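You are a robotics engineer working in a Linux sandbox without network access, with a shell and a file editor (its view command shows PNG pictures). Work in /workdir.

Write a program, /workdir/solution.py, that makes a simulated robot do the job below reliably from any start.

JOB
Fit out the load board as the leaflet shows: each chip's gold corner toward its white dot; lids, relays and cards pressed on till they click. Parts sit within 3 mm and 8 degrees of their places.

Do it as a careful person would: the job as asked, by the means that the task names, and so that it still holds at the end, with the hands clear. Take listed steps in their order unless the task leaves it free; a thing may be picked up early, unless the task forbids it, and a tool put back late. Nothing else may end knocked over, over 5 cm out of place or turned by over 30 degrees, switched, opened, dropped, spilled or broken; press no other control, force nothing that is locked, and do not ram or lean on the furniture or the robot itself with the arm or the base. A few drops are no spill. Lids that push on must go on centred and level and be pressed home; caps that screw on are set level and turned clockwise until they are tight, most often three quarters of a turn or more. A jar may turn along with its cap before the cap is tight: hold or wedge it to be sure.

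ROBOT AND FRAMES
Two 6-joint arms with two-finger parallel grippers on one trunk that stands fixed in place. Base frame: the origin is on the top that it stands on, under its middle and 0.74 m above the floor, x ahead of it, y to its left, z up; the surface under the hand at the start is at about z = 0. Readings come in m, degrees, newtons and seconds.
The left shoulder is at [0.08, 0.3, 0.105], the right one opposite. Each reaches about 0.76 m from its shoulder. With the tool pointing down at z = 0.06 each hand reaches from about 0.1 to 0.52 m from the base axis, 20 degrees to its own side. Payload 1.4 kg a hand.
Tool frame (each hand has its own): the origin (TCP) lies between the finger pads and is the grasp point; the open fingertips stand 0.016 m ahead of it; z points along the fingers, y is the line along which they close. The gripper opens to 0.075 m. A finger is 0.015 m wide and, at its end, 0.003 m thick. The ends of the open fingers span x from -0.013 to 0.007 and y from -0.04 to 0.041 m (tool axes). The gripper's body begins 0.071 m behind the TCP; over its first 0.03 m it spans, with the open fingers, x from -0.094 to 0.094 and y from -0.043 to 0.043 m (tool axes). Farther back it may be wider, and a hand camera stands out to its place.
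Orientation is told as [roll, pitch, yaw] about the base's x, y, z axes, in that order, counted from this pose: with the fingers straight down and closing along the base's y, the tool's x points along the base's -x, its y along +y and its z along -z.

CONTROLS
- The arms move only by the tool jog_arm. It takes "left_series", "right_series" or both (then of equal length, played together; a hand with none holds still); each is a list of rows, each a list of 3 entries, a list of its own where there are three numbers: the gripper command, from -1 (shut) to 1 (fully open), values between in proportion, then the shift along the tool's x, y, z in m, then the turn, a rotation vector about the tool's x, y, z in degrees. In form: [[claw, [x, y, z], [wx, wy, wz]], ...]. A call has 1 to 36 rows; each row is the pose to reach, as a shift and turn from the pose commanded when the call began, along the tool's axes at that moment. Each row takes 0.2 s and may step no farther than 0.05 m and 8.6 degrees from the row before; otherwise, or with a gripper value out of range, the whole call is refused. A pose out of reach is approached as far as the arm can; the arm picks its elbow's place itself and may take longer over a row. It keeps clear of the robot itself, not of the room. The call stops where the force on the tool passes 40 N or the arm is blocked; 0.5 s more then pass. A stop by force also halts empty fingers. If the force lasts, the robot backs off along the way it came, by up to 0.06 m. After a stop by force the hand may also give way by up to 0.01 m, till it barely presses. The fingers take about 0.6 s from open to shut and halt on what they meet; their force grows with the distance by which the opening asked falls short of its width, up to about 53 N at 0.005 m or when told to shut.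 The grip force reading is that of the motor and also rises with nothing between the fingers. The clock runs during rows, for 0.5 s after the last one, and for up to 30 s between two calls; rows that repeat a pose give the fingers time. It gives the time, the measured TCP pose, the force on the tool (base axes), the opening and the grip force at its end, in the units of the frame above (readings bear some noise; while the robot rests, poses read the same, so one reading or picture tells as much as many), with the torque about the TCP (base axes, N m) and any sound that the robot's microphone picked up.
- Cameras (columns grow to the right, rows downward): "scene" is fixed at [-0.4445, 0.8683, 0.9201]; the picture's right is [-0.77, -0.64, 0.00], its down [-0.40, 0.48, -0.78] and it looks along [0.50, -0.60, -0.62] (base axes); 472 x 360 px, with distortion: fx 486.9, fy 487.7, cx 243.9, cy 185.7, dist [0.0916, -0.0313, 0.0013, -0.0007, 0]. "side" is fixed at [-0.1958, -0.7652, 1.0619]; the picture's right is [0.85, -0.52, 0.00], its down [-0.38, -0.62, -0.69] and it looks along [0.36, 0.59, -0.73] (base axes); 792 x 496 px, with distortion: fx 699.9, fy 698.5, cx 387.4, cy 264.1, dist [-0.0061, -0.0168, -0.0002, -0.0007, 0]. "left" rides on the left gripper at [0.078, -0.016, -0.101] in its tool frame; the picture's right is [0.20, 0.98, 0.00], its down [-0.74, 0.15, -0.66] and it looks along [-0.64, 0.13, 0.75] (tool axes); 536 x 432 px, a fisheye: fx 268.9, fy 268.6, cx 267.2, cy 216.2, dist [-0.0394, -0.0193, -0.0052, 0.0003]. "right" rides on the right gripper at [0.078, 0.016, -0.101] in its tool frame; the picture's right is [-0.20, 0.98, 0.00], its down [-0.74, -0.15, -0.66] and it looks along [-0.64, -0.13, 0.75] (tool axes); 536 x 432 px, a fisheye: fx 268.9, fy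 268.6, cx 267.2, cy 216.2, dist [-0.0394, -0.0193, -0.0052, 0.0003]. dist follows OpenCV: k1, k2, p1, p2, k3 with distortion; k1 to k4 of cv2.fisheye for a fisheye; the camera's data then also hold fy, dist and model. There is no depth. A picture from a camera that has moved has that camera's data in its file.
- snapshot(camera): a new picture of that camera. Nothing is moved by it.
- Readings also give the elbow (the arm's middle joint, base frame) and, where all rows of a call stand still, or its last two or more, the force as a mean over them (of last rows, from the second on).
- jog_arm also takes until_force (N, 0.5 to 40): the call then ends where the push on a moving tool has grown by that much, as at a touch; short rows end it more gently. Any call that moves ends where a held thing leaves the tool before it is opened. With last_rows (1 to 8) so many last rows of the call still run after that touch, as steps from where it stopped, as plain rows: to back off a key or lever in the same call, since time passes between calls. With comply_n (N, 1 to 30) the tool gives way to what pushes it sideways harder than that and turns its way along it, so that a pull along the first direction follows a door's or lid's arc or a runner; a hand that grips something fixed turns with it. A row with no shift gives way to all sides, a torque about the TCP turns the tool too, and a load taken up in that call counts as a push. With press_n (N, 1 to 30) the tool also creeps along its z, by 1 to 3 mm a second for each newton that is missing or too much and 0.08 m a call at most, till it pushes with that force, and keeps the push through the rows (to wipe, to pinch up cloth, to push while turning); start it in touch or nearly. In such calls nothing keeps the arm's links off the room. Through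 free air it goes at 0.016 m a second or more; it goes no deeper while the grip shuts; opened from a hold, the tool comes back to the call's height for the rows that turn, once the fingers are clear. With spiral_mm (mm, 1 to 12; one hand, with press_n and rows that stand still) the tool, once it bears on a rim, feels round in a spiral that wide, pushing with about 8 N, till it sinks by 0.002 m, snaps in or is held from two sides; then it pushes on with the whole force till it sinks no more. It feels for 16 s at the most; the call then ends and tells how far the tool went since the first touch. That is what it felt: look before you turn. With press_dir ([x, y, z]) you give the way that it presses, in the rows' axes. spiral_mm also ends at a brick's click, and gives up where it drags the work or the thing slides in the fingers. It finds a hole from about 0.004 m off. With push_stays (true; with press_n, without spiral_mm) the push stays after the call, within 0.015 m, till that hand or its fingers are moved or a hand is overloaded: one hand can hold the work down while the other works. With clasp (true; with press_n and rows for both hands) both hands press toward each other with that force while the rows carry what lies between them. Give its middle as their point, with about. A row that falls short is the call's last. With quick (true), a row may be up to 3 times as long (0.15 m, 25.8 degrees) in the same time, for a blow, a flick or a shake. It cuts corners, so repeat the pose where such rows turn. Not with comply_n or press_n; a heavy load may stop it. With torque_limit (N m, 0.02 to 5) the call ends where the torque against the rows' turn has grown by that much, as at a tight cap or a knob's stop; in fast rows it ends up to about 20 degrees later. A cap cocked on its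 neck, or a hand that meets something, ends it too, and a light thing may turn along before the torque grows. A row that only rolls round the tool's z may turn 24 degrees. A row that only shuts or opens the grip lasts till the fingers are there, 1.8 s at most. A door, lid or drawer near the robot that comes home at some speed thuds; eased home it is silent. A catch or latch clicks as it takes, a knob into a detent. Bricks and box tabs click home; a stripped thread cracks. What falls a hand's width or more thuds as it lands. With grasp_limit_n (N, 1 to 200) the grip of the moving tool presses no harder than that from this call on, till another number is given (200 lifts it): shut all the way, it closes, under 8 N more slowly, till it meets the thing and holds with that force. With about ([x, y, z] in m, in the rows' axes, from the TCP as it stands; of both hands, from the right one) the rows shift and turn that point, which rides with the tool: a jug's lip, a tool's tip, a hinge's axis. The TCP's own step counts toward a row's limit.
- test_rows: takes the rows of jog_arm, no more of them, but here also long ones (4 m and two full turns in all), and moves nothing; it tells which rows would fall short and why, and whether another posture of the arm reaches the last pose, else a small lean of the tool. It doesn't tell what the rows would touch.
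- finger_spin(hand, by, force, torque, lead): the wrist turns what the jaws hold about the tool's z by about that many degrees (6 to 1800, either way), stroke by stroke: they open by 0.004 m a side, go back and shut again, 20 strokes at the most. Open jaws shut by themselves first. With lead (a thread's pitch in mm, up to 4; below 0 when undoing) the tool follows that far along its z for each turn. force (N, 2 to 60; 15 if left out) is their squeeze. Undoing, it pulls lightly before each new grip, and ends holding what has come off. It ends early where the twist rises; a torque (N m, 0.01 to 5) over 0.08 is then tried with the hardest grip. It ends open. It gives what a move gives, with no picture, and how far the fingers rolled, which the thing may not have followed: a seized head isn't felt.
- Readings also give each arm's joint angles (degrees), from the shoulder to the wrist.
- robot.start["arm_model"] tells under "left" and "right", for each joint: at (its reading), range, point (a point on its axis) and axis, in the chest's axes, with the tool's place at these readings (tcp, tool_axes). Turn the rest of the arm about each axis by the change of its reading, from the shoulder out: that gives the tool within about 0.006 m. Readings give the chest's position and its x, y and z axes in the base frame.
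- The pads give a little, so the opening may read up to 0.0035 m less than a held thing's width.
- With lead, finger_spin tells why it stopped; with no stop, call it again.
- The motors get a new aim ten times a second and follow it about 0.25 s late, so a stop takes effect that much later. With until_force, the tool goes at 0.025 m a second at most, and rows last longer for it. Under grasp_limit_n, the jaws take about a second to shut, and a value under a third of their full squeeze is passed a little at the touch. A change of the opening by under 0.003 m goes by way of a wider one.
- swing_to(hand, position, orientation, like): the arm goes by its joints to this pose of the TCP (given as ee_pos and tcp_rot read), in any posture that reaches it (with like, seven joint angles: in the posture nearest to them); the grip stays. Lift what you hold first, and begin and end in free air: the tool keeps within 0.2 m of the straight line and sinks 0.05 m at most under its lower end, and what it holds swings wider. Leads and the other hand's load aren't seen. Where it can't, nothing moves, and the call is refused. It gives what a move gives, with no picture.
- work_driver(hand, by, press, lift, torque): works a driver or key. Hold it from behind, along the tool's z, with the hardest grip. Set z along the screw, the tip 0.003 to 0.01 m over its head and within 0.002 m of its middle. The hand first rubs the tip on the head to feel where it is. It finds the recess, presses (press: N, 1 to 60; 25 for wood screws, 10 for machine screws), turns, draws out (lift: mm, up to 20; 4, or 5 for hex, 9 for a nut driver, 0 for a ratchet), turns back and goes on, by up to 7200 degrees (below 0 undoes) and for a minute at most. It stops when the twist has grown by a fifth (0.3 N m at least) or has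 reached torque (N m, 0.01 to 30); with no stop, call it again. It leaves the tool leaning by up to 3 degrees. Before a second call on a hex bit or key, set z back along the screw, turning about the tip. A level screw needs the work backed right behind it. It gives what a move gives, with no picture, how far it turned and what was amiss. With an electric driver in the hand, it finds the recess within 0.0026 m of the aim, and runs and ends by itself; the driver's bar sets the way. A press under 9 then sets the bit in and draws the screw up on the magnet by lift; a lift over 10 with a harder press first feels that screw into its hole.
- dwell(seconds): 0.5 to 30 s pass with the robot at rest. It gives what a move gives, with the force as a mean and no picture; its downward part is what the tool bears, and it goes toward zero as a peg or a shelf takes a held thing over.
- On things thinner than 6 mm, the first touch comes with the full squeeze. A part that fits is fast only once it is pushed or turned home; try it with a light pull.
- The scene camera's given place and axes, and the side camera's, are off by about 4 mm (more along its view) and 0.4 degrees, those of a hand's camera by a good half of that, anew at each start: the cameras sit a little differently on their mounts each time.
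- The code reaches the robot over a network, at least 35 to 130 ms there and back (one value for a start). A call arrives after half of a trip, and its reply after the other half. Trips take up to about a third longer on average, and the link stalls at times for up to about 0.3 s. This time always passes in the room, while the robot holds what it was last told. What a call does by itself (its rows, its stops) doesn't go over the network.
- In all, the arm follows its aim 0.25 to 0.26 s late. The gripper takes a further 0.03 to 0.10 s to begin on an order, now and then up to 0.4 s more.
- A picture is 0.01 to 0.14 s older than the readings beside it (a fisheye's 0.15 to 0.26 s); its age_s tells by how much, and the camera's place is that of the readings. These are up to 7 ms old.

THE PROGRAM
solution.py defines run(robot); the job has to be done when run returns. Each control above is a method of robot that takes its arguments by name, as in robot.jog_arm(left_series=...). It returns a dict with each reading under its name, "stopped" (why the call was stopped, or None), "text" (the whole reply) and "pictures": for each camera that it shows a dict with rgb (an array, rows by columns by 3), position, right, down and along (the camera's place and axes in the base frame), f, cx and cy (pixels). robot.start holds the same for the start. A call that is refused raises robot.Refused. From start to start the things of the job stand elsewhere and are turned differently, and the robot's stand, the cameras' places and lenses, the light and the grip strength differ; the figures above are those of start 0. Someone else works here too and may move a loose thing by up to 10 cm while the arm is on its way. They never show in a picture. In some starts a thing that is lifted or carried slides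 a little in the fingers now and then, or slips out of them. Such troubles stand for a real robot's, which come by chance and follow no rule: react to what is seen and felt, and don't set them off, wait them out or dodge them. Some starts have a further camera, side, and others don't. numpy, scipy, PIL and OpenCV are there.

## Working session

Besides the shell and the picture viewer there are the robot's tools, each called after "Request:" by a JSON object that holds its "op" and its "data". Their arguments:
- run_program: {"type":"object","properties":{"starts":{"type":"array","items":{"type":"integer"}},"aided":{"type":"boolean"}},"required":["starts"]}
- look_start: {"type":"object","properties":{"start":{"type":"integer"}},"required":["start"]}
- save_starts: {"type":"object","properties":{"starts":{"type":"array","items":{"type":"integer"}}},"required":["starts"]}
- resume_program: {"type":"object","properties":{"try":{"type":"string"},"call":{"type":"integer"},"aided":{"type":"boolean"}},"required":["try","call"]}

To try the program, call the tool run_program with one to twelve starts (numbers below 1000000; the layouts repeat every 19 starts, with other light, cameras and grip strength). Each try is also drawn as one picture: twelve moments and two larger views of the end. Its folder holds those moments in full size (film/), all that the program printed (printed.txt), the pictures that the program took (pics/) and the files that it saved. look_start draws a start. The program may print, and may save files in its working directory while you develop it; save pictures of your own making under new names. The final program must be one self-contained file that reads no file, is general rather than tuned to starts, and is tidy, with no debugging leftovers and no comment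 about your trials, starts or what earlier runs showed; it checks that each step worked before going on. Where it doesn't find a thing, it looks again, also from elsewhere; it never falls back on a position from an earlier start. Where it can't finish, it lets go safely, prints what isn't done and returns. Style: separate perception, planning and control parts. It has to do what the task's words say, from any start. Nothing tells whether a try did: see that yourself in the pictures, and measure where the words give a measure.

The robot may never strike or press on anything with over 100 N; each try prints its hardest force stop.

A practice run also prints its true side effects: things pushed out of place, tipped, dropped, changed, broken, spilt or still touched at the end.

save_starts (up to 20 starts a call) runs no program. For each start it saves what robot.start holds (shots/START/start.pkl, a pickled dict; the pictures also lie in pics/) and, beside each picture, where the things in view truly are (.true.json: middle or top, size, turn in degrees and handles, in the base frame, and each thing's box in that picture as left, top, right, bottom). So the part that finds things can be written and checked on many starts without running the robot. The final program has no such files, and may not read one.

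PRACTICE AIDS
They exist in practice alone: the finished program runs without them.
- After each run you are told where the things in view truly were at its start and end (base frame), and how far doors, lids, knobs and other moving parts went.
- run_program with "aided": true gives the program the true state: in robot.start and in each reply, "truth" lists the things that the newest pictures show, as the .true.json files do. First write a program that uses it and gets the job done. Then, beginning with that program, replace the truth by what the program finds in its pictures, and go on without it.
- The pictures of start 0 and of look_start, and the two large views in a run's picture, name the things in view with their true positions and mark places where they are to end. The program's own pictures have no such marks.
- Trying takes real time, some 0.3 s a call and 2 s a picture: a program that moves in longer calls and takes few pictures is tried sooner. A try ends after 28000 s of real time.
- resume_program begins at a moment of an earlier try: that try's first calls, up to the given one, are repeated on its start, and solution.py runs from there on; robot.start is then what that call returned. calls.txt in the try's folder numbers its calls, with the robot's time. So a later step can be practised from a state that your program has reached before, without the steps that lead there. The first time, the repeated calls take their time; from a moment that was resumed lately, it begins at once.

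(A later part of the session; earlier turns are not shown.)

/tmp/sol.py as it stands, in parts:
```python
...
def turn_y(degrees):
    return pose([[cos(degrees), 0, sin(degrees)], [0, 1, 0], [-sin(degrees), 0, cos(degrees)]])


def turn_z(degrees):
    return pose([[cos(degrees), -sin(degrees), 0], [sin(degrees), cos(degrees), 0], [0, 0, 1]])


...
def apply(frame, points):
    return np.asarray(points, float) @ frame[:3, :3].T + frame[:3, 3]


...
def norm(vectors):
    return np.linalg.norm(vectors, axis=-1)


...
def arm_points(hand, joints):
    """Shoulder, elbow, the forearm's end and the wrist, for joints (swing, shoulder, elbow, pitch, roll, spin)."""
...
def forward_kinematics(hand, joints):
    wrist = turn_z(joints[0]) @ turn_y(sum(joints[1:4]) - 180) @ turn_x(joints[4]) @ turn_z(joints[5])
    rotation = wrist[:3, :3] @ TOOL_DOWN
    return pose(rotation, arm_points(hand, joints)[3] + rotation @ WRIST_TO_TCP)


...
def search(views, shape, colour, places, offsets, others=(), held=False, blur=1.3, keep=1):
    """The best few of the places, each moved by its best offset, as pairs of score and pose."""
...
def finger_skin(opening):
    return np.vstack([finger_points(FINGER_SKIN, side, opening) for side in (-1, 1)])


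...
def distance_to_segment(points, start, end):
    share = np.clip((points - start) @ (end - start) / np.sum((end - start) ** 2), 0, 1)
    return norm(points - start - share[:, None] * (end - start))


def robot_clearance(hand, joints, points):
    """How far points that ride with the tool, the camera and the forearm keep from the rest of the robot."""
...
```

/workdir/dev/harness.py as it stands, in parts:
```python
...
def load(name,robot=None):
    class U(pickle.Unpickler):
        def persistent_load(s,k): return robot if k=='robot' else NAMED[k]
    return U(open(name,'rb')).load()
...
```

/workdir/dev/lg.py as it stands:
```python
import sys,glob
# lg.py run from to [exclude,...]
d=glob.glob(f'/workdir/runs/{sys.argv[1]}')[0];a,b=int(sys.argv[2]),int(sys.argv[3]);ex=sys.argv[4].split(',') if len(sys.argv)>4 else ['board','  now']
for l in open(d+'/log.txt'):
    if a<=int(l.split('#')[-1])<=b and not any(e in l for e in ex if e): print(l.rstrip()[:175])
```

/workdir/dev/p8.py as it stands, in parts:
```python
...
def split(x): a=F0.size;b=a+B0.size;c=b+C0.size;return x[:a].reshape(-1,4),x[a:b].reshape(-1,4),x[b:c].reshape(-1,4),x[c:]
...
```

```bash
cd /workdir; cat src/n_job.py; cat dev/devsol.sh; cat dev/ed.py
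```

```text
from m_handling import *


# ======================================================================================================================
# Control: the job
# ======================================================================================================================

MOVES_PER_STEP, HUNTS_PER_STEP = 14, 2


class Job:
    """Works through the leaflet's steps."""

    def __init__(self, robot):
        self.cell = Cell(robot)
        self.survey = Survey(self.cell)

    def spaces(self, without):
        return {hand: space for hand, space in self.cell.spaces(without).items() if hand in self.cell.hands}

    def choose(self, step):
        """The part to go for next, and the move or drag to make with it."""
        cell = self.cell
        planners = {part: Planner(self.spaces(part), step.kind, part.pose, cell.board @ step.seat)
                    for part in cell.loose if part.kind is step.kind}
        for part in sorted(planners, key=lambda part: planners[part].promise() - part.detours):
            action = plan_action(planners[part], cell.free_spots(part)[max(0, part.detours - 3):], cell.tray, part.detours)
            if action:
                return part, action
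        return None, None

    def confirm(self, step, view):
        """Whether a step's part shows in its seat, in this picture or else in one from elsewhere."""
        seated = [other for other in self.cell.seated.values() if other is not step]
        if sits_in_seat(step, view, self.cell.board, seated):
            return True
        return any(sits_in_seat(step, other, self.cell.board, seated)
                   for other in self.survey.overlook(apply(self.cell.board @ step.seat, flat_offsets(40, 20)), 2))

    def press_home(self, step, part):
        """Presses on a part that stands in its seat; tells whether it clicked."""
        for _ in range(2):
            touch = plan_press(self.spaces(part), step.kind, part.pose)
            log(' top press', touch and (touch.hand, touch.cost))  #D
            if touch and Touching(self.cell, part, touch).press():
                return True
        return False

    def record(self, step, part):
        self.cell.loose.remove(part)
        self.cell.seated[step.name] = step

    def bring(self, step, errand):
        """Makes one move with a part."""
        part, move = errand.part, errand.move
        if not errand.approach():
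            return
        errand.take()
        if not move.final:
            errand.set_down(move.goal)
            part.detours += 1
            return
        clicked = errand.seat(step) or (step.kind.clicks and self.press_home(step, part))
        if clicked: sits_in_seat(step, errand.arm.look(), self.cell.board, list(self.cell.seated.values()))  #D
        if not clicked and not self.confirm(step, errand.arm.look()):
            raise Lost(f"the {step.kind.name} does not sit in its seat")
        self.record(step, part)

    def adopt(self, step):
        """Takes a step as done if its part has been found in its seat."""
        for part in self.cell.loose:
            if part.kind is step.kind and in_place(step.kind, part.pose, self.cell.board @ step.seat):
                log('ADOPT', step.name)  #D
                if step.kind.clicks:
                    self.press_home(step, part)
                self.record(step, part)
                return True
        return False

    def advance(self, step):
        """Makes the next move toward a step, and recovers if it goes wrong; tells whether there was a move to make."""
        part, action = self.choose(step)
        if part is None:
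            log('NO PLAN', [p.middle for p in self.cell.loose if p.kind is step.kind])  #D
            return False
        log(step.name, 'at', part.middle.round(), action.hand, round(action.cost, 1), 'DRAG %s' % action.way if isinstance(action, Touch) else ('final' if action.final else 'stage %s' % action.goal[:3, 3].round(), round(lean_of(part.pose @ action.skew @ action.grip.frame)), round(lean_of(action.goal @ action.grip.frame)), action.grip.hold.width, action.opening))  #D
        errand = (Touching if isinstance(action, Touch) else Handling)(self.cell, part, action)
        try:
            if isinstance(action, Touch):
                errand.drag()
            else:
                self.bring(step, errand)
        except Exception as trouble:
            log('TROUBLE', why(trouble), truth(errand.arm.robot, step.kind))  #D
            self.recover(errand, trouble)
        return True

    def recover(self, errand, trouble):
        """Clears the hand, and looks for the part if it is no longer known where it is."""
        lost = False
        for way_out in (errand.give_up, errand.give_up, errand.let_go, errand.give_up):
            lost = lost or isinstance(trouble, Lost) or errand.dropped
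            if not lost:
                self.cell.mishaps[errand.hand].append(errand.aim)
            try:
                way_out()
                break
            except Exception as further:
                log('TROUBLE again', why(further))  #D
                trouble = further
        if lost:
            self.survey.seek(errand.part, errand.arm.look())

    def do(self, step):
        """Works on a step till it is done. With no move to make, it looks afresh for the parts."""
        hunts = 0
        for _ in range(MOVES_PER_STEP):
            try:
                if step.name in self.cell.seated or self.adopt(step) or hunts > HUNTS_PER_STEP:
                    break
                if not self.advance(step):
                    hunts += 1
                    if hunts <= HUNTS_PER_STEP:
                        self.survey.hunt_afresh(step.kind)
            except Exception as trouble:
                log('TROUBLE outside', why(trouble))  #D
                print(f"{step.name}: {trouble}")

    def work(self):
        if self.cell.board is None:
            self.survey.run()
            checkpoint(self, 'survey')  #D
        for step in STEPS * 2:
            if step.name not in self.cell.seated and (step.base is None or step.base in self.cell.seated):
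                self.do(step)
                checkpoint(self, str(STEPS.index(step)), step)  #D

    def finish(self):
        """Takes the hands out of the way, and tells what is left undone."""
        try:
            self.cell.park()
        except Stopped as trouble:
            print(f"The arms could not be parked: {trouble}")
        undone = [step.name for step in STEPS if step.name not in self.cell.seated]
        print("Not done: " + ", ".join(undone) if undone else "The board is fitted out.")


def run(robot):
    job = Job(robot)
    try:
        job.work()
    except Exception as trouble:
        print(f"The job had to be broken off: {trouble}")
    job.finish()
cat > /workdir/solution.py <<'F'
import sys;sys.path[:0]=['/workdir/dev']
from harness import dev_run
def run(robot): dev_run(robot)
F
def sub(f,a,b,n=1):
    f='/workdir/src/'+f+'.py';s=open(f).read(); assert s.count(a)>=1,(f,a); assert n==0 or s.count(a)==1,('many',f,a); open(f,'w').write(s.replace(a,b))
def between(f,a,b,new):
    f='/workdir/src/'+f+'.py';s=open(f).read(); assert s.count(a)==1,(f,a,s.count(a)); i=s.index(a);j=s.index(b,i+len(a)) if b else len(s); open(f,'w').write(s[:i]+new+s[j:])
```

```bash
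cd /workdir; cp -r src dev/bak/src6; cat dev/harness.py; cat dev/h12.py dev/h13.py; cat dev/g5.py; cat dev/vw.py
```

```text
import os;os.environ['OMP_NUM_THREADS']=os.environ['OPENBLAS_NUM_THREADS']='1'
import sys,time,pickle,io,copyreg,glob;sys.path[:0]=['/workdir/src','/workdir/dev']
import importlib,builtins;builtins.NCALL=0
TOP=importlib.import_module(sorted(os.path.basename(f)[:-3] for f in glob.glob('/workdir/src/*.py'))[-1]);globals().update({k:v for k,v in vars(TOP).items() if not k.startswith('__')})
np.set_printoptions(precision=2,suppress=True,linewidth=170)
NAMED={**{'K'+k.name:k for k in KINDS},**{'S'+k.name:k.shape for k in KINDS},**{'T'+s.name:s for s in STEPS},'board':BOARD,'tray':TRAY}
IDS={id(v):k for k,v in NAMED.items()}
class Proxy:
    def __init__(s,robot): s.r=robot;s.start=robot.start;s.Refused=robot.Refused;s.n=0;s.last=robot.start;s.truth=[];s.time=robot.start['time']
    def __getattr__(s,name):
        f=getattr(s.r,name)
        def g(**k):
            s.n+=1;s.last=f(**k);s.time=s.last.get('time',s.time)
            r=s.last
            if name!='snapshot':
                h=k.get('hand') or ('left' if 'left_series' in k else 'right')
                tx=[l for l in r['text'].split('\n') if not l.startswith(('left_','right_','chest','time')) and 'joints allow' not in l]
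                with open('trace.txt','a') as o: print(s.n,s.time,name[:3],h[0],len(k.get(h+'_series',[])),{a:b for a,b in k.items() if 'series' not in a and name=='jog_arm'} or '',r[h+'_joint angles'],'P',[round(1000*x) for x in r[h+'_ee_pos']],'F',r[h+'_wrist_force'],'M',r[h+'_moment'],'w',round(1000*r[h+'_width'],1),*[t[:150] for t in tx],file=o)
            else:
                with open('trace.txt','a') as o: print(s.n,'snap',[l for l in r['text'].split('\n') if 'heard' in l] or '',file=o)
            builtins.NCALL=s.n
            if 'truth' in s.last and name=='snapshot': s.truth=s.last['truth']
            return s.last
        return g
def _mkview(d):
    v=View.__new__(View);v.__dict__.update(d);v.rgb=cv2.imread(v.rgb) if isinstance(v.rgb,str) else cv2.imdecode(v.rgb,1);v.locate(v.tool,invert(v.tool)@v.camera);return v
class P(pickle.Pickler):
    def persistent_id(s,o): return 'robot' if isinstance(o,Proxy) else IDS.get(id(o))
    def reducer_override(s,o):
        if isinstance(o,View):
            import hashlib;d=dict(o.__dict__);n='/workdir/ck/views/'+hashlib.md5(o.rgb.tobytes()).hexdigest()+'.png'
            if not os.path.exists(n): cv2.imwrite(n,o.rgb)
            d['rgb']=n;d['zones']=None;return _mkview,(d,)
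        if isinstance(o,Surroundings):
            import zlib;return _mksu,(zlib.compress(pickle.dumps(o.__dict__),1),)
        return NotImplemented
def _mksu(b):
    import zlib;o=Surroundings.__new__(Surroundings);o.__dict__.update(pickle.loads(zlib.decompress(b)));return o
def dump(o,name):
    with open(name,'wb') as f: P(f).dump(o)
def load(name,robot=None):
    class U(pickle.Unpickler):
        def persistent_load(s,k): return robot if k=='robot' else NAMED[k]
    return U(open(name,'rb')).load()
def checkpoint(job,tag,step=None):
    robot=job.cell.arms['left'].robot;run=os.path.basename(os.getcwd())
    if step is not None:
        nm={'chip':'set-up chip','red card':'red plug-in card','yellow card':'yellow plug-in card'}.get(step.kind.name,step.kind.name);c=apply(job.cell.board@step.seat,step.kind.shape.middle())
        ts=[t for t in robot.truth if t['name']==nm]
        if ts: t=min(ts,key=lambda t:norm(np.array(t['centre'])*1000-c));log(' TRUTH',(np.array(t['centre'])*1000-c).round(),t['yaw'],t['tilt'],t.get('foot_top_z'))
    os.makedirs('/workdir/ck/views',exist_ok=True);job.calls=robot.n;dump(job,f'/workdir/ck/{run}_{tag}@{robot.time}.pkl');log(f'CK {tag} call {robot.n} t {robot.time} cpu {time.process_time():.0f}')
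def restore(robot):
    st=robot.start
    if st['time']<1: return None
    s=os.getcwd().split('start')[-1];fs=sorted(glob.glob(f'/workdir/ck/*_start{s}_*@*.pkl'))[::-1]
    d=[abs(float(f.split('@')[1][:-4])-st['time']) for f in fs];f=fs[int(np.argmin(d))]
    log('restored',os.path.basename(f),round(min(d),2));return load(f,robot)
def dev_run(robot,hook=None):
    robot=Proxy(robot);job=restore(robot)
    if job is None: job=Job(robot)
    elif isinstance(job,Survey): s=job;job=Job.__new__(Job);job.survey=s;job.cell=s.cell;s.decoys=[];s.cell.felt=[];s.cell.mishaps={h:[] for h in SIDES};job.calls={'0':52,'1':54,'9':53,'4':43}[os.getcwd().split('start')[-1]];[setattr(p,'detours',0) for p in s.cell.loose]
    robot.n=getattr(job,'calls',0)
    if hook: return hook(job,robot)
    job.work();job.finish()
def log(*a):
    with open('log.txt','a') as f: print(*[round(x,2) if isinstance(x,float) else x for x in a],'#%d'%NCALL,file=f)
def show(name,view,*things,z=2.0,box=500,at=None):
    """overlay picture; things = (shape,pose,others,held)"""
    c=view.project(apply(things[0][1],things[0][0].middle()) if at is None else at)
    A=np.array([[z,0,box/2-z*c[0]],[0,z,box/2-z*c[1]]]);im=cv2.warpAffine(view.rgb[:,:,::-1].copy(),A,(box,box),flags=cv2.INTER_CUBIC);im=(255*(im/255.)**.7).astype(np.uint8)
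    for S,T,others,held in things:
        pts=visible_edges(view,S,T,others,held)
        if len(pts[0])>3:
            e=find_edges(view,T,pts,2)
            for q,r in zip(e.pixels,abs(e.offsets).min(1)): cv2.circle(im,tuple(np.round((A@[*q,1])*8).astype(int)),6,((255,255,0) if held else (0,255,0)) if r<.7 else (0,0,255),-1,cv2.LINE_AA,3)
    im=np.ascontiguousarray(im);cv2.putText(im,name,(5,18),0,.55,(0,255,255));show.n+=1;cv2.imwrite('s%03d_%s.jpg'%(show.n,name.replace(' ','_')),im,[1,88])
show.n=0
import builtins;builtins.log=log;builtins.checkpoint=checkpoint;builtins.show=show;builtins.tw=lambda T:tw(T)
def tw(T): return to_twist(T)/TWIST_UNITS
def keep(name,o):
    os.makedirs('/workdir/ck/keep',exist_ok=True);dump(o,f'/workdir/ck/keep/{os.path.basename(os.getcwd())}_{NCALL:04d}_{name}.pkl')
def truth(robot,kind):
    nm={'chip':'set-up chip','red card':'red plug-in card','yellow card':'yellow plug-in card'}.get(kind.name,kind.name)
    return [([round(1000*x) for x in t['centre']],t['yaw'],t['tilt']) for t in robot.truth if t['name']==nm]
builtins.keep=keep;builtins.truth=truth
def why(e):
    import traceback
    return repr(e) if isinstance(e,(Stopped,Lost)) else 'BUG '+''.join(traceback.format_exception(e))
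builtins.why=why
# in-hand fits of non-cards: plain fit against the searched one
from vw import *
builtins.log=lambda *a:None
import g_finder
part=int(sys.argv[1]);rows=[]
fs=sorted(glob.glob('/workdir/ck/keep/02[78]*held.pkl')+glob.glob('/workdir/ck/keep/03*held.pkl'))
for f in fs[part::2]:
    kind,view,place=load(f)
    if kind in CARDS: continue
    pads=view.tool@pose(position=PAD_MIDDLE)
    fit=refine([view],kind.shape,place,Prior(place,pads,(1.5,.3,1.5,.4,.8,.4)),(),held=True);m0=rate([view],kind.shape,kind.colour,fit,(),True)
    m=locate_held(kind,view,place,()) if m0.quality<2.05 else m0
    t=tw(invert(pads)@m.pose@invert(m0.pose)@pads)
    rows.append((f,kind.name,m0.quality,m.quality,t,fit.support,m.pose,coverage(kind,view,[m0.pose,m.pose])))
pickle.dump(rows,open(f'/tmp/h12_{part}.pkl','wb'))
from vw import *
rows=sorted(sum([pickle.load(open(f'/tmp/h12_{p}.pkl','rb')) for p in (0,1)],[]),key=lambda r:r[0])
print(len(rows),sum(r[2]<2.05 for r in rows))
for f,n,q0,q,t,s,P,c in rows:
    if norm(t[:3])>1.5 or abs(t[4])>3 or q<1.6: print(os.path.basename(f)[:16],n,'q0 %.2f s %.2f q %.2f'%(q0,s,q),t[[0,2,4]].round(1),c.round(2))
from vw import *
builtins.log=lambda *a:None
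job=job_at('034_start70','10');cell=job.cell;kind=WHITE_RELAY
def desc(m,P):
    if m is None: return None
    if isinstance(m,Touch): return 'drag',round(m.cost,1),m.way
    return m.hand,round(m.cost,1),m.final,m.goal[:3,3].round(),round(m.goal[2,2]),round(lean_of(P@m.skew@m.grip.frame)),round(lean_of(m.goal@m.grip.frame)),m.grip.hold.width,round(angle_between(m.skew,np.eye(4)))
for P in [resting(kind,turn_z(h),106,-381) for h in (56+90,56)]+[resting(kind,turn_z(45+h)@ON_END,118,-361) for h in (0,90,180,270)]:
    part=Part(kind,P);cell.loose.append(part);t=time.time()
    pl=Planner(job.spaces(part),kind,P,cell.board@STEPS[11].seat);spots=cell.free_spots(part)
    print('pick',pl.pick_cost,'direct',desc(pl.direct,P),'next',desc(pl.next_move(spots,[],0),P),time.time()-t);cell.loose.remove(part)
print(np.array(spots).round()[:,:2].tolist())
h='right';j=np.array([93.7,14.5,122,70.8,23.2,-35.2])
for T in [cell.arms[h].readings]: print(T, cell.arms[h].reply['right_joint angles'])
from harness import *
import json,re,functools
@functools.lru_cache(None)
def snaps(run):
    d=f'/workdir/runs/{run}';fs=sorted([f for f in glob.glob(d+'/pics/*.json') if not os.path.basename(f).startswith('000') and 'true' not in f],key=lambda f:int(os.path.basename(f).split('_')[0]))
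    out={};w={'l':75,'r':75};k=0;last=None
    for l in open(d+'/trace.txt'):
        p=l.split()
        if p[1]=='snap':
            if k<len(fs): out[int(p[0])]=(fs[k],w[last[0]] if last else 75,last)
            k+=1
        else: w[p[3]]=float(re.search(r' w (\S+)',l)[1]);last=(p[3],eval(re.search(r' P (\[.*?\])',l)[1]))
    return out
@functools.lru_cache(3)
def job_at(run,tag): return load(sorted(glob.glob(f'/workdir/ck/{run}_{tag}@*'))[0])
def view_at(run,call,cal):
    f,w,last=snaps(run)[call];p=json.load(open(f));hand='left' if 'left' in os.path.basename(f) else 'right'
    p['rgb']=cv2.imread(f[:-5]+'.png')[:,:,::-1]
    axes=Rotation.from_matrix(np.array([p['right'],p['down'],p['along']]).T).as_matrix()
    tool=pose(axes,1000*np.array(p['position']))@invert(cal.given_mounts[hand])
    assert norm(tool[:3,3]-last[1])<3,(tool[:3,3],last)
    v=cal.locate(View(p,hand,inverse_kinematics(hand,tool),0,w));c=table_colour(v);v.table_colour=TABLE_RGB if c is None else c
    return v
def sheet_of(items,cols=6,z=3.,box=230):
    from viz import sheet
    ims=[]
    for name,view,S,T in items:
        c=view.project(apply(T,S.middle()));A=np.array([[z,0,box/2-z*c[0]],[0,z,box/2-z*c[1]]]);im=cv2.warpAffine(view.rgb[:,:,::-1].copy(),A,(box,box),flags=cv2.INTER_CUBIC);im=np.ascontiguousarray((255*(im/255.)**.7).astype(np.uint8))
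        for q in view.project(apply(T,visible_edges(view,S,T)[0])): cv2.circle(im,tuple(np.round((A@[*q,1])*8).astype(int)),6,(0,255,0),-1,cv2.LINE_AA,3)
        if len(S.plug):
            for q in view.project(apply(T,S.plug[in_sight(view,S,T,S.plug)])): cv2.circle(im,tuple(np.round((A@[*q,1])*8).astype(int)),9,(255,0,255),-1,cv2.LINE_AA,3)
        cv2.putText(im,name,(3,14),0,.42,(0,255,255));ims.append(im)
    sheet(ims,cols,'sv')
```

```bash
cd /workdir; cat src/e_calibration.py; cat dev/build.py; grep -h -o "out of reach[^.]*\." runs/0[23]*/calls.txt runs/0[23]*/trace.txt 2>/dev/null | sort | uniq -c | sort -rn | head
```

```text
from d_view import *


# ======================================================================================================================
# Perception: where the hands truly are
# ======================================================================================================================

# An arm's errors: camera mount (a twist), joint offsets, sag of four joints, play of the first joint, base (a twist).
MOUNT, OFFSETS, BASE = slice(0, 6), slice(6, 12), slice(17, 23)
ERROR_MEANS = np.array([0.0] * 12 + [0.3, 0.05, 0.65, -0.5] + [-0.1] + [0, 0, 0, 0, -0.8, 0])
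ERROR_SPREADS = np.array([1.8, 1.6, 3.0, 0.25, 0.25, 0.25] + [0.6, 0.7, 1.0, 2.6, 2.2, 2.6] + [0.3, 0.6, 0.5, 0.4] + [0.05]
                         + [8, 8, 2.5, 0.3, 0.4, 0.01])
BOARD_SPREADS = np.array([20, 20, 0.08])
POSE_NOISE = np.array([0.3, 0.3, 0.3, 0.08, 0.08, 0.08]) * TWIST_UNITS

Sighting = namedtuple("Sighting", "hand joints swing_side seen weights")


def error_basis(joints, swing_side):
    """How the joints' offsets, sag and play add to their readings."""
    lean = sum(joints[1:4]) - 180
    pitch_load, roll_load = -sin(lean) * cos(joints[4]), sin(joints[4]) * cos(lean)
    elbow_load = sin(joints[1] + joints[2] - FOREARM_BEND) + 0.3 * pitch_load
    loads = (sin(joints[1]) + 0.6 * elbow_load, elbow_load, pitch_load, roll_load)
    return np.c_[np.eye(6), np.eye(6)[:, 1:5] * loads, np.eye(6)[:, 0] * swing_side]


def whitening(information, extra_covariance):
    covariance = np.linalg.inv(information + 1e-6 * np.eye(6)) + extra_covariance
    return np.linalg.inv(np.linalg.cholesky((covariance + covariance.T) / 2))


class Calibration:
    """Learns both arms' errors, and the board's place, from pictures of the board and of the fingers."""

    def __init__(self, mounts):
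        self.given_mounts = mounts
        self.errors = {hand: ERROR_MEANS.copy() for hand in SIDES}
        self.columns = {hand: slice(index * len(ERROR_MEANS), (index + 1) * len(ERROR_MEANS))
                        for index, hand in enumerate(SIDES)}
        self.spreads = np.r_[ERROR_SPREADS, ERROR_SPREADS, BOARD_SPREADS]
        self.covariance = np.diag(self.spreads ** 2)
        self.board = None
        self.sightings, self.finger_sightings = [], {}

    def mount(self, hand):
        return self.given_mounts[hand] @ from_twist(self.errors[hand][MOUNT] * TWIST_UNITS)

    def _base_error(self, hand):
        base = pose(position=arm_base(hand))
        return base @ from_twist(self.errors[hand][BASE] * TWIST_UNITS) @ invert(base)

    def _joint_errors(self, hand, joints, swing_side):
        return error_basis(joints, swing_side) @ self.errors[hand][OFFSETS.start:BASE.start]

    def tool(self, hand, joints, swing_side=0.0):
        """The tool's true pose at these joint readings."""
        return self._base_error(hand) @ forward_kinematics(hand, joints + self._joint_errors(hand, joints, swing_side))

    def joints(self, hand, tool):
        """The joint readings at which the tool truly has this pose, the first joint's play aside."""
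        true = inverse_kinematics(hand, invert(self._base_error(hand)) @ tool)
        guess = true - self.errors[hand][OFFSETS]
        return true - self._joint_errors(hand, guess, 0.0)

    def locate(self, view):
        view.locate(self.tool(view.hand, view.joints, view.swing_side), self.mount(view.hand))
        return view

    def camera_jacobian(self, hand, joints, swing_side=0.0):
        """The camera's pose, and its twist in the world's axes for each of the arm's errors."""
        camera = self.tool(hand, joints, swing_side) @ self.mount(hand)
        twists = joint_twists(hand, joints + self._joint_errors(hand, joints, swing_side))
        return camera, np.c_[adjoint(camera) * TWIST_UNITS, twists @ error_basis(joints, swing_side),
                             adjoint(pose(position=arm_base(hand))) * TWIST_UNITS]

    def _board_jacobian(self, hand, joints, swing_side):
        """The camera's pose, and its twist against the board for each of the unknowns."""
        camera, twists = self.camera_jacobian(hand, joints, swing_side)
        jacobian = np.zeros((6, len(self.spreads)))
        jacobian[:, self.columns[hand]] = adjoint(invert(self.board)) @ twists
        jacobian[:, -3:] = -np.eye(6)[:, [0, 1, 5]]
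        return camera, jacobian

    def doubt(self, view):
        """The covariance of the twist by which the board may appear off in a view."""
        jacobian = self._board_jacobian(view.hand, view.joints, view.swing_side)[1]
        noise = adjoint(invert(self.board) @ view.camera) * POSE_NOISE * 3
        return jacobian @ self.covariance @ jacobian.T + noise @ noise.T

    def knows(self, hand):
        return sum(sighting.hand == hand for sighting in self.sightings) >= 3

    def add_board(self, view, fit):
        seen = view.to_camera @ fit.pose
        noise = adjoint(invert(seen)) * POSE_NOISE
        self.sightings.append(Sighting(view.hand, view.joints, view.swing_side, seen,
                                       whitening(fit.information, noise @ noise.T)))
        self.solve()

    def add_fingers(self, hand, fit):
        """Takes a fit of the fingers, made with the present mount and with the tool at the origin."""
        noise = np.diag((np.array([0.15] * 3 + [0.1] * 3) * TWIST_UNITS) ** 2)
        self.finger_sightings[hand] = invert(self.mount(hand)) @ fit.pose, whitening(fit.information, noise)
        self.solve()

    def _residuals(self):
        for sighting in self.sightings:
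            camera, jacobian = self._board_jacobian(sighting.hand, sighting.joints, sighting.swing_side)
            yield sighting.weights @ to_twist(invert(self.board) @ camera @ sighting.seen), sighting.weights @ jacobian
        for hand, (seen, weights) in self.finger_sightings.items():
            jacobian = np.zeros((6, len(self.spreads)))
            jacobian[:, self.columns[hand]][:, MOUNT] = adjoint(self.mount(hand)) * TWIST_UNITS
            yield weights @ to_twist(self.mount(hand) @ seen), weights @ jacobian

    def solve(self):
        stiffness = self.spreads ** -2
        for attempt in range(6):
            normal = np.diag(stiffness)
            gradient = stiffness * np.concatenate([self.errors[hand] - ERROR_MEANS for hand in SIDES] + [np.zeros(3)])
            for residual, jacobian in self._residuals():
                weight = 1 / (1 + residual @ residual / 40) if attempt or len(self.sightings) > 16 else 1.0
                normal += weight * jacobian.T @ jacobian
                gradient += weight * jacobian.T @ residual
            self.covariance = np.linalg.inv(normal)
            step = -self.covariance @ gradient
            for hand, own in self.columns.items():
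                self.errors[hand] = self.errors[hand] + step[own]
            if self.board is not None:
                self.board = self.board @ from_twist([step[-3], step[-2], 0, 0, 0, step[-1]])
            if step @ normal @ step < 2:
                break
import glob,re,ast,sys,collections
out=''
for f in sorted(glob.glob('/workdir/src/*.py')):
    L=[l for l in open(f).read().split('\n') if not l.rstrip().endswith('#D') and not re.match(r'from [a-z]_\w+ import \*',l)]
    out+='\n'.join(L).strip('\n')+'\n\n\n'
out=out.rstrip('\n')+'\n'
tree=ast.parse(out)
names=collections.Counter(re.findall(r'[A-Za-z_]\w*',out))
defs=[n.name for n in ast.walk(tree) if isinstance(n,(ast.FunctionDef,ast.ClassDef))]+[n.id for n in ast.walk(tree) if isinstance(n,ast.Name) and isinstance(n.ctx,ast.Store)]+[n.attr for n in ast.walk(tree) if isinstance(n,ast.Attribute) and isinstance(n.ctx,ast.Store)]
print('used once:',sorted({d for d in defs if names[d]==1}))
import builtins
known=set(defs)|set(dir(builtins))|{a.arg for n in ast.walk(tree) if isinstance(n,ast.arguments) for a in n.args+n.kwonlyargs+[x for x in (n.vararg,n.kwarg) if x]}|{a.asname or a.name for n in ast.walk(tree) if isinstance(n,(ast.Import,ast.ImportFrom)) for a in n.names}|{n.name for n in ast.walk(tree) if isinstance(n,ast.ExceptHandler)}
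print('unknown:',{n.id for n in ast.walk(tree) if isinstance(n,ast.Name) and n.id not in known})
print('lines',out.count('\n'),'long',[i+1 for i,l in enumerate(out.split('\n')) if len(l)>130])
open(sys.argv[1] if len(sys.argv)>1 else '/workdir/solution.py','w').write(out)
     18 out of reach, approached as far as the arm can: row 1 (row 1: the arm would meet the robot's body; short by 0.
     11 out of reach, approached as far as the arm can: row 2 (row 2: the arm would meet the robot's body; short by 0.
      2 out of reach, approached as far as the arm can: row 16 (row 16: the arm would meet the robot's body; short by 0.
      1 out of reach, approached as far as the arm can: row 9 (row 9: joint 4 at its end (1 is at the shoulder); short by 0.
      1 out of reach, approached as far as the arm can: row 33 (row 33: joint 4 at its end (1 is at the shoulder); short by 0.
      1 out of reach, approached as far as the arm can: row 13 (row 13: the arm would meet the robot's body; short by 0.
```

```bash
cd /workdir; cat > dev/k1.py <<'F'
from vw import *
seen=set()
for f in sorted(glob.glob('/workdir/runs/0[123]*/trace.txt')):
    for l in open(f):
        if "robot's body" in l:
            p=l.split();h='left' if p[3]=='l' else 'right'
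            j=np.array(eval(re.search(r'(\[[-\d., ]+\]) P',l)[1]));P=eval(re.search(r' P (\[.*?\])',l)[1]);w=float(re.search(r' w (\S+)',l)[1])
            key=(f,tuple((j/3).round()))
            if key in seen: continue
            seen.add(key)
            print(f.split('/')[-2],p[0],h,j,P,w,re.search(r'short by [\d.]+',l)[0] if 'short by' in l else '')
F
python dev/k1.py; sed -n 1,3p runs/034_start70/trace.txt; grep -n "robot's body" runs/034_start70/trace.txt | head -3
```

```text
027_start16 503 left [-87.5   4.7   0.  130.6  77.8  48.3 -49.4] [150, 408, 67] 10.9 short by 0.01
027_start16 563 left [-23.1 -31.3   0.  142.3  70.1  93.1 -79.2] [150, 395, 61] 72.3 short by 0.013
027_start16 581 left [-30.8 -31.9   0.  142.8  69.6  87.3 -86.3] [150, 396, 56] 72.4 short by 0.006
027_start16 598 left [-23.4 -29.5   0.  141.8  73.2 116.5 102.9] [162, 383, 56] 72.3 short by 0.014
028_start21 546 right [100.4  -1.4   0.  116.4  78.  118.  -53. ] [133, -94, 127] 54.9 short by 0.009
034_start70 393 right [ 93.7  14.5   0.  122.   70.8 113.2 -35.2] [138, -128, 48] 31.8 short by 0.006
034_start70 399 right [ 95.   13.3   0.  119.4  75.1 113.2 -34.4] [133, -125, 65] 31.8 short by 0.004
034_start70 411 right [ 95.5  12.5   0.  118.1  77.  113.2 -33.7] [132, -123, 74] 31.8 short by 0.009
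034_start70 658 right [ 95.8   8.    0.  120.9  79.  113.1 -33.8] [132, -141, 84] 32.0 short by 0.018
1 3.3 swi r 0  [0.5, 25.2, 0.0, 75.7, 79.7, 89.6, 0.6] P [397, -296, 116] F [0.2, 0.0, 0.3] M [0.0, -0.01, -0.05] w 75.2
2 7.3 jog r 17  [-55.1, -4.9, 0.0, 103.0, 60.0, 90.3, -0.4] P [229, -544, 154] F [2.1, -2.4, 2.0] M [0.09, 0.02, 0.02] w 75.2
3 8.1 swi l 0  [0.4, 25.4, 0.0, 74.4, 81.4, 89.6, 0.5] P [396, 296, 122] F [0.3, 0.1, 0.5] M [0.01, -0.01, -0.03] w 75.1
393:393 741.1 jog r 7  [93.7, 14.5, 0.0, 122.0, 70.8, 113.2, -35.2] P [138, -128, 48] F [-0.9, 1.2, -1.2] M [-0.02, -0.01, -0.04] w 31.8 right hand out of reach, approached as far as the arm can: row 2 (row 2: the arm would meet the robot's body; short by 0.006 m and 0.0 degrees)
399:399 748.3 jog r 2  [95.0, 13.3, 0.0, 119.4, 75.1, 113.2, -34.4] P [133, -125, 65] F [1.6, -3.4, 0.0] M [-0.06, -0.03, 0.03] w 31.8 right hand out of reach, approached as far as the arm can: row 1 (row 1: the arm would meet the robot's body; short by 0.004 m and 0.0 degrees)
405:405 755.2 jog r 2  [95.2, 12.8, 0.0, 118.6, 76.3, 113.2, -34.3] P [133, -124, 70] F [0.5, -0.9, 1.1] M [-0.02, 0.02, 0.03] w 31.8 right hand out of reach, approached as far as the arm can: row 1 (row 1: the arm would meet the robot's body; short by 0.008 m and 1.0 degrees)
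```

```bash
cd /workdir; cat > dev/k2.py <<'F'
from vw import *
for h,j in [('right',[100.4,-1.4,116.4,78,28,-53]),('right',[93.7,14.5,122,70.8,23.2,-35.2]),('right',[95,13.3,119.4,75.1,23.2,-34.4]),('right',[95.5,12.5,118.1,77,23.2,-33.7]),('right',[95.8,8,120.9,79,23.1,-33.8])]:
    j=np.array(j);ch=arm_points(h,j);out=(turn_z(j[0])@turn_y(sum(j[1:4])-180))[:3,0];T=forward_kinematics(h,j)
    pts=np.vstack([ch[1:],ch[3]+55*out,apply(T,CAMERA_BALLS*(1,-SIDES[h],1))])
    print(pts.round().tolist(),distance_to_segment(pts,*POST_AXIS).round(),round(robot_clearance(h,j,np.vstack([BODY_SKIN,finger_skin(32)])),1))
    B=apply(T,BODY_SKIN);d=distance_to_segment(B,*POST_AXIS);print('  body',d.min().round(),B[d.argmin()].round(),BODY_SKIN[d.argmin()])
F
python dev/k2.py; ls -la dev/probe*; for f in dev/p[5-8].py; do echo "## $f"; head -c 1500 $f; done
```

```text
[[58.0, -287.0, 369.0], [13.0, -43.0, 320.0], [16.0, -60.0, 248.0], [6.0, -7.0, 235.0], [-90.0, -134.0, 284.0], [-95.0, -141.0, 261.0]] [323.  99.  89.  53. 135. 144.] -5.6
  body 20.0 [-11. -16. 170.] [ -94.   43. -100.]
[[54.0, -214.0, 361.0], [41.0, -2.0, 224.0], [43.0, -36.0, 158.0], [40.0, 13.0, 133.0], [-49.0, -123.0, 204.0], [-52.0, -133.0, 183.0]] [257.  81.  70.  49. 123. 135.] -18.9
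  body 7.0 [ 9. -7. 76.] [ -94.   43. -100.]
[[53.0, -220.0, 362.0], [34.0, 0.0, 240.0], [37.0, -34.0, 174.0], [32.0, 14.0, 149.0], [-52.0, -124.0, 221.0], [-55.0, -134.0, 199.0]] [261.  80.  68.  48. 124. 135.] -19.1
  body 7.0 [ 1. -6. 92.] [ -94.   43. -100.]
[[53.0, -223.0, 363.0], [31.0, 1.0, 249.0], [34.0, -33.0, 183.0], [30.0, 15.0, 158.0], [-52.0, -125.0, 230.0], [-56.0, -135.0, 208.0]] [264.  81.  69.  49. 125. 136.] -19.8
  body 6.0 [ -2.  -6. 102.] [ -94.   43. -100.]
[[54.0, -244.0, 366.0], [31.0, -16.0, 259.0], [35.0, -51.0, 194.0], [30.0, -2.0, 168.0], [-51.0, -143.0, 241.0], [-55.0, -153.0, 219.0]] [283.  86.  82.  51. 143. 153.] -2.3
  body 24.0 [ -2. -24. 112.] [ -94.   43. -100.]
-rw-r--r-- 1 agent agent 278282 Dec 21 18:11 dev/probe.pkl
-rw-r--r-- 1 agent agent 159079 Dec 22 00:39 dev/probe2.pkl
-rw-r--r-- 1 agent agent 495848 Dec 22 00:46 dev/probe3.pkl
-rw-r--r-- 1 agent agent 573838 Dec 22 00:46 dev/probeD.pkl
## dev/p5.py
from harness import *
import re
P=pickle.load(open('/workdir/dev/probe.pkl','rb'))
c=np.array([robot_clearance('right',p[1],np.vstack([BODY_SKIN,finger_skin(p[2])])) for p in P]);y=np.array([p[4] for p in P]);near=np.array([p[0][1,3]<-200 for p in P])
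for lo,hi in ((-99,-20),(-20,-10),(-10,-5),(-5,0),(0,5),(5,10),(10,20),(20,999)):
    m=(c>=lo)&(c<hi);print(lo,hi,'base',(m&near).sum(),(y[m&near]==1).sum(),'post',(m&~near).sum(),(y[m&~near]==1).sum())
## dev/p6.py
from harness import *
import re,collections
R=pickle.load(open('/workdir/dev/probe3.pkl','rb'))
print(collections.Counter(re.sub(r'[-\d.]+','#',r[3])[27:200] for r in R).most_common(12))
lab=lambda tx:1 if 'every row' in tx else 0 if 'no clear posture' in tx and 'body' in tx else -1
y=np.array([lab(r[3]) for r in R]);c=np.array([r[2] for r in R])
for lo,hi in ((-14,-5),(-5,0),(0,5),(5,10),(10,15),(15,20),(20,30)):
    m=(c>=lo)&(c<hi);print(lo,hi,[(y[m]==k).sum() for k in (1,0,-1)])
## dev/p7.py
from harness import *
R=pickle.load(open('/workdir/dev/probe3.pkl','rb'))+pickle.load(open('/workdir/dev/probe2.pkl','rb'))
lab=lambda tx:1 if 'every row' in tx else 0 if 'no clear posture' in tx and 'body' in tx else -1
D=[(t,op,c,lab(tx),inverse_kinematics('right',t)) for t,op,c,tx in R if lab(tx)>=0]
pickle.dump(D,open('/workdir/dev/probeD.pkl','wb'))
im=np.full((1000,1500,3),255,np.uint8)
J=np.array([d[4] for d in D]);y=np.array([d[3] for d in D]);c=np.array([d[2] for d in D]);T=np.array([d[0][:3,3] for d in D])
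F=[('spin',J[:,5],'elbow',J[:,2]),('spin',J[:,5],'pitch',J[:,3]),('spin',J[:,5],'roll',J[:,4]),('elbow',J[:,2],'pitch',J[:,3]),('x',T[:,0],'y',T[:,1]),('spin',J[:,5],'elb+pitch',J[:,2]+J[:,3])]
for k,(a,u,b,v) in enumerate(F):
    ox,oy=500*(k%3),500*(k//3);m=c>3
    for uu,vv,yy in zip(u[m],v[m],y[m]): cv2.circle(im,(int(ox+20+460*(uu-u.min())/np.ptp(u)),int(oy+480-440*(vv-v.min())/np.ptp(v))),3 if yy==0 else 2,(0,160,0) if yy else (0,0,255),-1)
    cv2.putText(im,'%s %.0f..%.0f / %s %.0f..%.0f'%(a,u.min(),u.max(),b,v.min(),v.max()),(ox+10,oy+20),0,.6,(0,0,0))
cv2.imwrite('/workdir/v/sv.png',im)
## dev/p8.py
from harness import *
from scipy.optimize import least_squares
D=pickle.load(open('/workdir/dev/probeD.pkl','rb'))
Bd=[(p[0],p[2],0,2,p[1]) for p in pickle.load(open('/workdir/dev/probe.pkl','rb')) if not p[4]]
A=D+Bd[::2]
A=[(d[0],75.,*d[2:]) for d in D]+Bd[::2]
base=arm_base('right')*(1,1,0)
T=np.array([pose(position=-base)@d[0] for d in A]);op=np.array([d[1] for d in A],float);y=np.array([d[3] for d in A]);J=np.array([d[4] for d in A])
CH=np.array([arm_points('right',j)-base for j in J]);U=unit(CH[:,1]-CH[:,0]);SY=np.c_[-sin(J[:,0]),cos(J[:,0]),0*J[:,0]]
F0=np.array([(0,2,10,5),(-6,2,10,5),(-15,6,-15,12),(0,12,-40,12),(-45,10,-45,14)],float)
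B0=np.array([(-20,35,-85,20),(-75,25,-85,20),(20,25,-100,20)],float)
C0=np.array([(84,20.6,-131.6,17),(80,17,-108,17),(70,15,-90,15)],float)
E0=np.array([42,112,20,45,70,48.5,0,10,45.])
x0=np.r_[F0.ravel(),B0.ravel(),C0.ravel(),E0]
def split(x): a=F0.size;b=a+B0.size;c=b+C0.size;return x[:a].reshape(-1,4),x[a:b].reshape(-1,4),x[b:c].reshape(-1,4),x[c:]
def gaps(x):
    F,B,C,E=split(x);n=len(A);P=[];r=[]
    for s in (1,-1):
        p=np.repeat(F[None,:,:3],n,0);p[...,1]=s*(p[...,1]+op[:,None]/2);P+=[p,np.repeat((B[:,:3]*(1,s,1))[None],n,0)];r+=[F[:,3],B[:,3]]
    P.append(np.repeat(C[None,:,:3],n,0));r=np.concatenate(r+[C[:,3]]);P=np.concatenate(P,1)
    W=P@T[:,:3,:3].transpose(0,2,1)+T[:,None,:3,3]
    d=abs(W)-E[:3];box=norm(np.maximum(0,d))+np.minimum(0,d.max(-1))
    col=np.hypot(np.maximum(0,norm(W[...,:2])-E[3]),np.maximum(0,W[
```

```bash
cd /workdir; python dev/lg.py 034_start70 330 425 'board,now,held' | cut -c1-220; sed -n 383,400p runs/034_start70/trace.txt | cut -c1-250
```

```text
 find white relay [(2.05, [105.0, -380.0, 15.0], 1.0)] #354
white relay in K2 at [ 105. -380.   15.] right 2.3 DRAG [82.27 47.5   0.  ] #354
 inspect 2.2 [ 1.32 -0.49  0.24  0.26 -0.28  0.82] #358
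 touched [ 0.56 -0.27  0.07  0.26  0.27  0.08] [0.6, -0.1, 5.8] #361
 dragged 23.97 2.0 [21.62 10.49 -4.23] [82.27 47.5   0.  ] [1.1, 0.8, 0.9] #362
 dragged 46.66 2.0 [40.79 22.66 -4.28] [82.27 47.5   0.  ] [-1.2, 1.4, -0.5] #363
 dragged 70.63 2.0 [62.29 33.37 -4.5 ] [82.27 47.5   0.  ] [-1.7, -0.7, -1.0] #364
 dragged 94.93 2.0 [83.31 45.55 -4.51] [82.27 47.5   0.  ] [1.3, -0.2, 0.4] #365
white relay in K2 at [ 187. -332.   15.] right 0.4 ('final', 0, 0, 16, 32) #367
 inspect 0.24 [-9.68 -9.05 -0.01  0.08  0.05  8.48] #370
TROUBLE Lost('the white relay is not where it was seen') [([120, -362, 11], 45.0, 90)] #370
 find white relay [(2.44, [117.0, -361.0, 11.0], 0.0)] #374
white relay in K2 at [ 117. -361.   11.] right 2.8 ('stage [ 171. -163.   10.]', 30, 23, 16, 32) #374
 inspect 2.52 [ 0.68  3.19 -1.3  -0.07  0.13  0.52] #377
 down [-0.9  -0.31 -0.48  0.46 -0.37  0.22] #380
 closed 15.0 [-0.48  0.02 -0.88  0.36 -0.22  0.05] #381
  clipped [-0.35  0.34 -2.05] #384
 set down [ 0.17  1.87  1.    0.18 -0.05  0.21] [-0.83  0.59  1.87] #386
white relay in K2 at [ 159. -152.   10.] right 6.6 ('stage [160.  -8.   0.]', 38, 52, 16, 32) #389
 inspect 2.34 [-1.1   3.61 -0.37  0.24  1.24 -0.33] #392
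TROUBLE Stopped('out of reach') [([162, -150, 11], 136.0, 90)] #393
white relay in K2 at [ 160. -151.   14.] right 8.5 ('stage [160.  -8.   0.]', 38, 52, 16, 32) #397
TROUBLE Stopped('out of reach') [([162, -150, 11], 136.0, 90)] #399
white relay in K2 at [ 160. -151.   14.] right 10.5 ('stage [160.  -8.   0.]', 38, 52, 16, 32) #403
TROUBLE Stopped('out of reach') [([162, -150, 11], 136.0, 90)] #405
white relay in K2 at [ 160. -151.   14.] right 12.5 ('stage [160.  -8.   0.]', 38, 52, 16, 32) #409
TROUBLE Stopped('out of reach') [([162, -150, 11], 136.0, 90)] #411
white relay in K2 at [ 160. -151.   14.] right 14.5 ('stage [160.  -8.   0.]', 38, 52, 16, 32) #415
TROUBLE Stopped('out of reach') [([162, -150, 11], 136.0, 90)] #417
white relay in K2 at [ 160. -151.   14.] right 16.5 ('stage [160.  -8.   0.]', 38, 52, 16, 32) #421
TROUBLE Stopped('out of reach') [([162, -150, 11], 136.0, 90)] #423
383 728.6 jog r 23  [86.4, 0.9, 0.0, 130.4, 61.9, 105.9, -46.1] P [146, -138, 40] F [-0.4, -0.4, 1.5] M [-0.05, 0.07, -0.01] w 14.9
384 snap 
385 730.3 jog r 3  [89.5, 7.1, 0.0, 128.9, 62.3, 109.1, -41.7] P [144, -135, 32] F [1.7, -1.4, 0.3] M [-0.02, 0.05, 0.01] w 14.9
386 732.1 jog r 6  [89.2, 9.0, 0.0, 129.2, 60.6, 109.1, -41.6] P [144, -135, 24] F [-2.5, 1.4, 8.3] M [-0.01, 0.17, -0.06] w 14.9
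387 733.0 jog r 2  [89.2, 8.9, 0.0, 129.2, 60.7, 109.2, -41.6] P [145, -135, 25] F [-0.8, 0.1, 2.0] M [0.02, 0.1, -0.01] w 14.9
388 734.0 jog r 2  [89.2, 9.0, 0.0, 129.4, 60.7, 109.2, -41.6] P [144, -135, 24] F [-1.4, 0.1, 1.7] M [-0.08, 0.04, 0.02] w 21.9
389 735.4 jog r 4  [89.1, 5.7, 0.0, 126.0, 67.2, 109.3, -41.7] P [145, -134, 51] F [0.9, -0.4, -1.6] M [0.04, -0.01, 0.01] w 21.9
390 737.9 jog r 2  [89.2, 5.7, 0.0, 125.9, 67.3, 109.3, -41.6] P [145, -135, 51] F [1.5, 0.4, -0.9] M [0.04, 0.08, 0.01] w 31.8
391 739.1 jog r 3  [95.1, 14.7, 0.0, 118.7, 74.5, 112.3, -33.8] P [130, -121, 59] F [0.4, -2.5, -0.2] M [0.03, 0.08, -0.01] w 31.8
392 snap 
393 741.1 jog r 7  [93.7, 14.5, 0.0, 122.0, 70.8, 113.2, -35.2] P [138, -128, 48] F [-0.9, 1.2, -1.2] M [-0.02, -0.01, -0.04] w 31.8 right hand out of reach, approached as far as the arm can: row 2 (row 2: the arm would meet the robot's body; short b
394 741.9 swi r 0  [93.8, 14.6, 0.0, 122.1, 70.8, 113.1, -35.2] P [138, -128, 48] F [0.4, 0.0, -0.3] M [0.0, 0.02, -0.04] w 31.8
395 742.9 jog r 2  [93.8, 14.6, 0.0, 122.1, 70.8, 113.1, -35.2] P [138, -128, 48] F [-0.2, -0.1, 0.3] M [0.05, 0.0, 0.02] w 31.8
396 743.8 jog r 2  [93.8, 14.6, 0.0, 122.1, 70.8, 113.1, -35.2] P [138, -128, 48] F [-0.7, 0.1, 0.0] M [0.04, 0.0, 0.03] w 31.8
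397 745.0 jog r 3  [93.5, 12.1, 0.0, 119.7, 75.4, 113.2, -35.5] P [139, -128, 68] F [-1.3, 0.3, -1.6] M [0.06, -0.05, -0.01] w 31.8
398 747.5 jog r 2  [93.5, 12.1, 0.0, 119.7, 75.4, 113.2, -35.5] P [139, -128, 68] F [-1.1, 0.0, -0.6] M [0.05, -0.04, -0.01] w 31.8
399 748.3 jog r 2  [95.0, 13.3, 0.0, 119.4, 75.1, 113.2, -34.4] P [133, -125, 65] F [1.6, -3.4, 0.0] M [-0.06, -0.03, 0.03] w 31.8 right hand out of reach, approached as far as the arm can: row 1 (row 1: the arm would meet the robot's body; short by 
400 749.0 swi r 0  [94.9, 13.2, 0.0, 119.4, 75.1, 113.2, -34.4] P [134, -125, 65] F [-0.3, 0.3, 0.0] M [-0.02, -0.02, -0.03] w 31.8Traceback (most recent call last):
  File "/workdir/dev/lg.py", line 5, in <module>
    if a<=int(l.split('#')[-1])<=b and not any(e in l for e in ex if e): print(l.rstrip()[:175])
          ~~~^^^^^^^^^^^^^^^^^^
ValueError: invalid literal for int() with base 10: 'TROUBLE again BUG Traceback (most recent call last):\n'
```

```bash
cd /workdir; cat > dev/k2.py <<'F'
from vw import *
for h,j0,P in [('right',[100.4,-1.4,116.4,78,28,-53],(133,-94,127)),('right',[93.7,14.5,122,70.8,23.2,-35.2],(138,-128,48)),('right',[95,13.3,119.4,75.1,23.2,-34.4],(133,-125,65)),('right',[95.5,12.5,118.1,77,23.2,-33.7],(132,-123,74)),('right',[95.8,8,120.9,79,23.1,-33.8],(132,-141,84))]:
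    j=min([np.array(j0)*(1,1,1,1,a,b) for a in (1,-1) for b in (1,-1)],key=lambda j:norm(forward_kinematics(h,j)[:3,3]-P))
    ch=arm_points(h,j);out=(turn_z(j[0])@turn_y(sum(j[1:4])-180))[:3,0];T=forward_kinematics(h,j)
    pts=np.vstack([ch[1:],ch[3]+55*out,apply(T,CAMERA_BALLS*(1,-SIDES[h],1))])
    print(j,T[:3,3],pts.round().tolist(),distance_to_segment(pts,*POST_AXIS).round(),round(robot_clearance(h,j,np.vstack([BODY_SKIN,finger_skin(32)])),1))
    B=apply(T,BODY_SKIN);d=distance_to_segment(B,*POST_AXIS);print('  body',d.min().round(),B[d.argmin()].round(),BODY_SKIN[d.argmin()])
F
python dev/k2.py
```

```text
[100.4  -1.4 116.4  78.  -28.   53. ] [133.21 -94.28 126.53] [[58.0, -287.0, 369.0], [13.0, -43.0, 320.0], [16.0, -60.0, 248.0], [6.0, -7.0, 235.0], [126.0, -130.0, 280.0], [136.0, -127.0, 258.0]] [323.  99.  89.  53. 222. 222.] 21.8
  body 48.0 [ 19. -25. 168.] [ -94.   -25.8 -100. ]
[ 93.7  14.5 122.   70.8 -23.2  35.2] [ 137.92 -127.83   47.9 ] [[54.0, -214.0, 361.0], [41.0, -2.0, 224.0], [43.0, -36.0, 158.0], [40.0, 13.0, 133.0], [116.0, -140.0, 203.0], [126.0, -144.0, 182.0]] [257.  81.  70.  49. 200. 205.] 7.6
  body 44.0 [ 48. -27.  76.] [ -94.    -8.6 -100. ]
[ 95.   13.3 119.4  75.1 -23.2  34.4] [ 133.42 -124.89   64.73] [[53.0, -220.0, 362.0], [34.0, 0.0, 240.0], [37.0, -34.0, 174.0], [32.0, 14.0, 149.0], [110.0, -137.0, 220.0], [121.0, -141.0, 199.0]] [261.  80.  68.  48. 199. 203.] 6.5
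  body 43.0 [ 43. -25.  92.] [ -94.    -8.6 -100. ]
[ 95.5  12.5 118.1  77.  -23.2  33.7] [ 131.38 -123.3    73.24] [[53.0, -223.0, 363.0], [31.0, 1.0, 249.0], [34.0, -33.0, 183.0], [30.0, 15.0, 158.0], [108.0, -136.0, 228.0], [118.0, -140.0, 207.0]] [264.  81.  69.  49. 199. 203.] 6.9
  body 44.0 [ 41. -24. 101.] [ -94.    -8.6 -100. ]
[ 95.8   8.  120.9  79.  -23.1  33.8] [ 132.09 -140.92   84.22] [[54.0, -244.0, 366.0], [31.0, -16.0, 259.0], [35.0, -51.0, 194.0], [30.0, -2.0, 168.0], [109.0, -153.0, 239.0], [119.0, -157.0, 218.0]] [283.  86.  82.  51. 214. 219.] 20.1
  body 58.0 [ 23. -39. 162.] [ -76.    0. -150.]
```

```bash
cd /workdir; cat > dev/k3.py <<'F'
from vw import *
P=pickle.load(open('/workdir/dev/probe.pkl','rb'))
R=[]
for p in P:
    j=p[1];ch=arm_points('right',j);out=(turn_z(j[0])@turn_y(sum(j[1:4])-180))[:3,0]
    R.append((robot_clearance('right',j,np.vstack([BODY_SKIN,finger_skin(p[2])])),distance_to_segment((ch[3]+55*out)[None],*POST_AXIS)[0],p[4]))
R=np.array(R,float);R=R[R[:,0]>0]
for lo,hi in ((0,40),(40,48),(48,52),(52,56),(56,60),(60,70),(70,90)):
    m=(R[:,1]>=lo)&(R[:,1]<hi);print(lo,hi,m.sum(),R[m,2].sum())
F
python dev/k3.py
```

```text
0 40 0 0.0
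40 48 0 0.0
48 52 0 0.0
52 56 1 1.0
56 60 0 0.0
60 70 2 2.0
70 90 2 2.0
```

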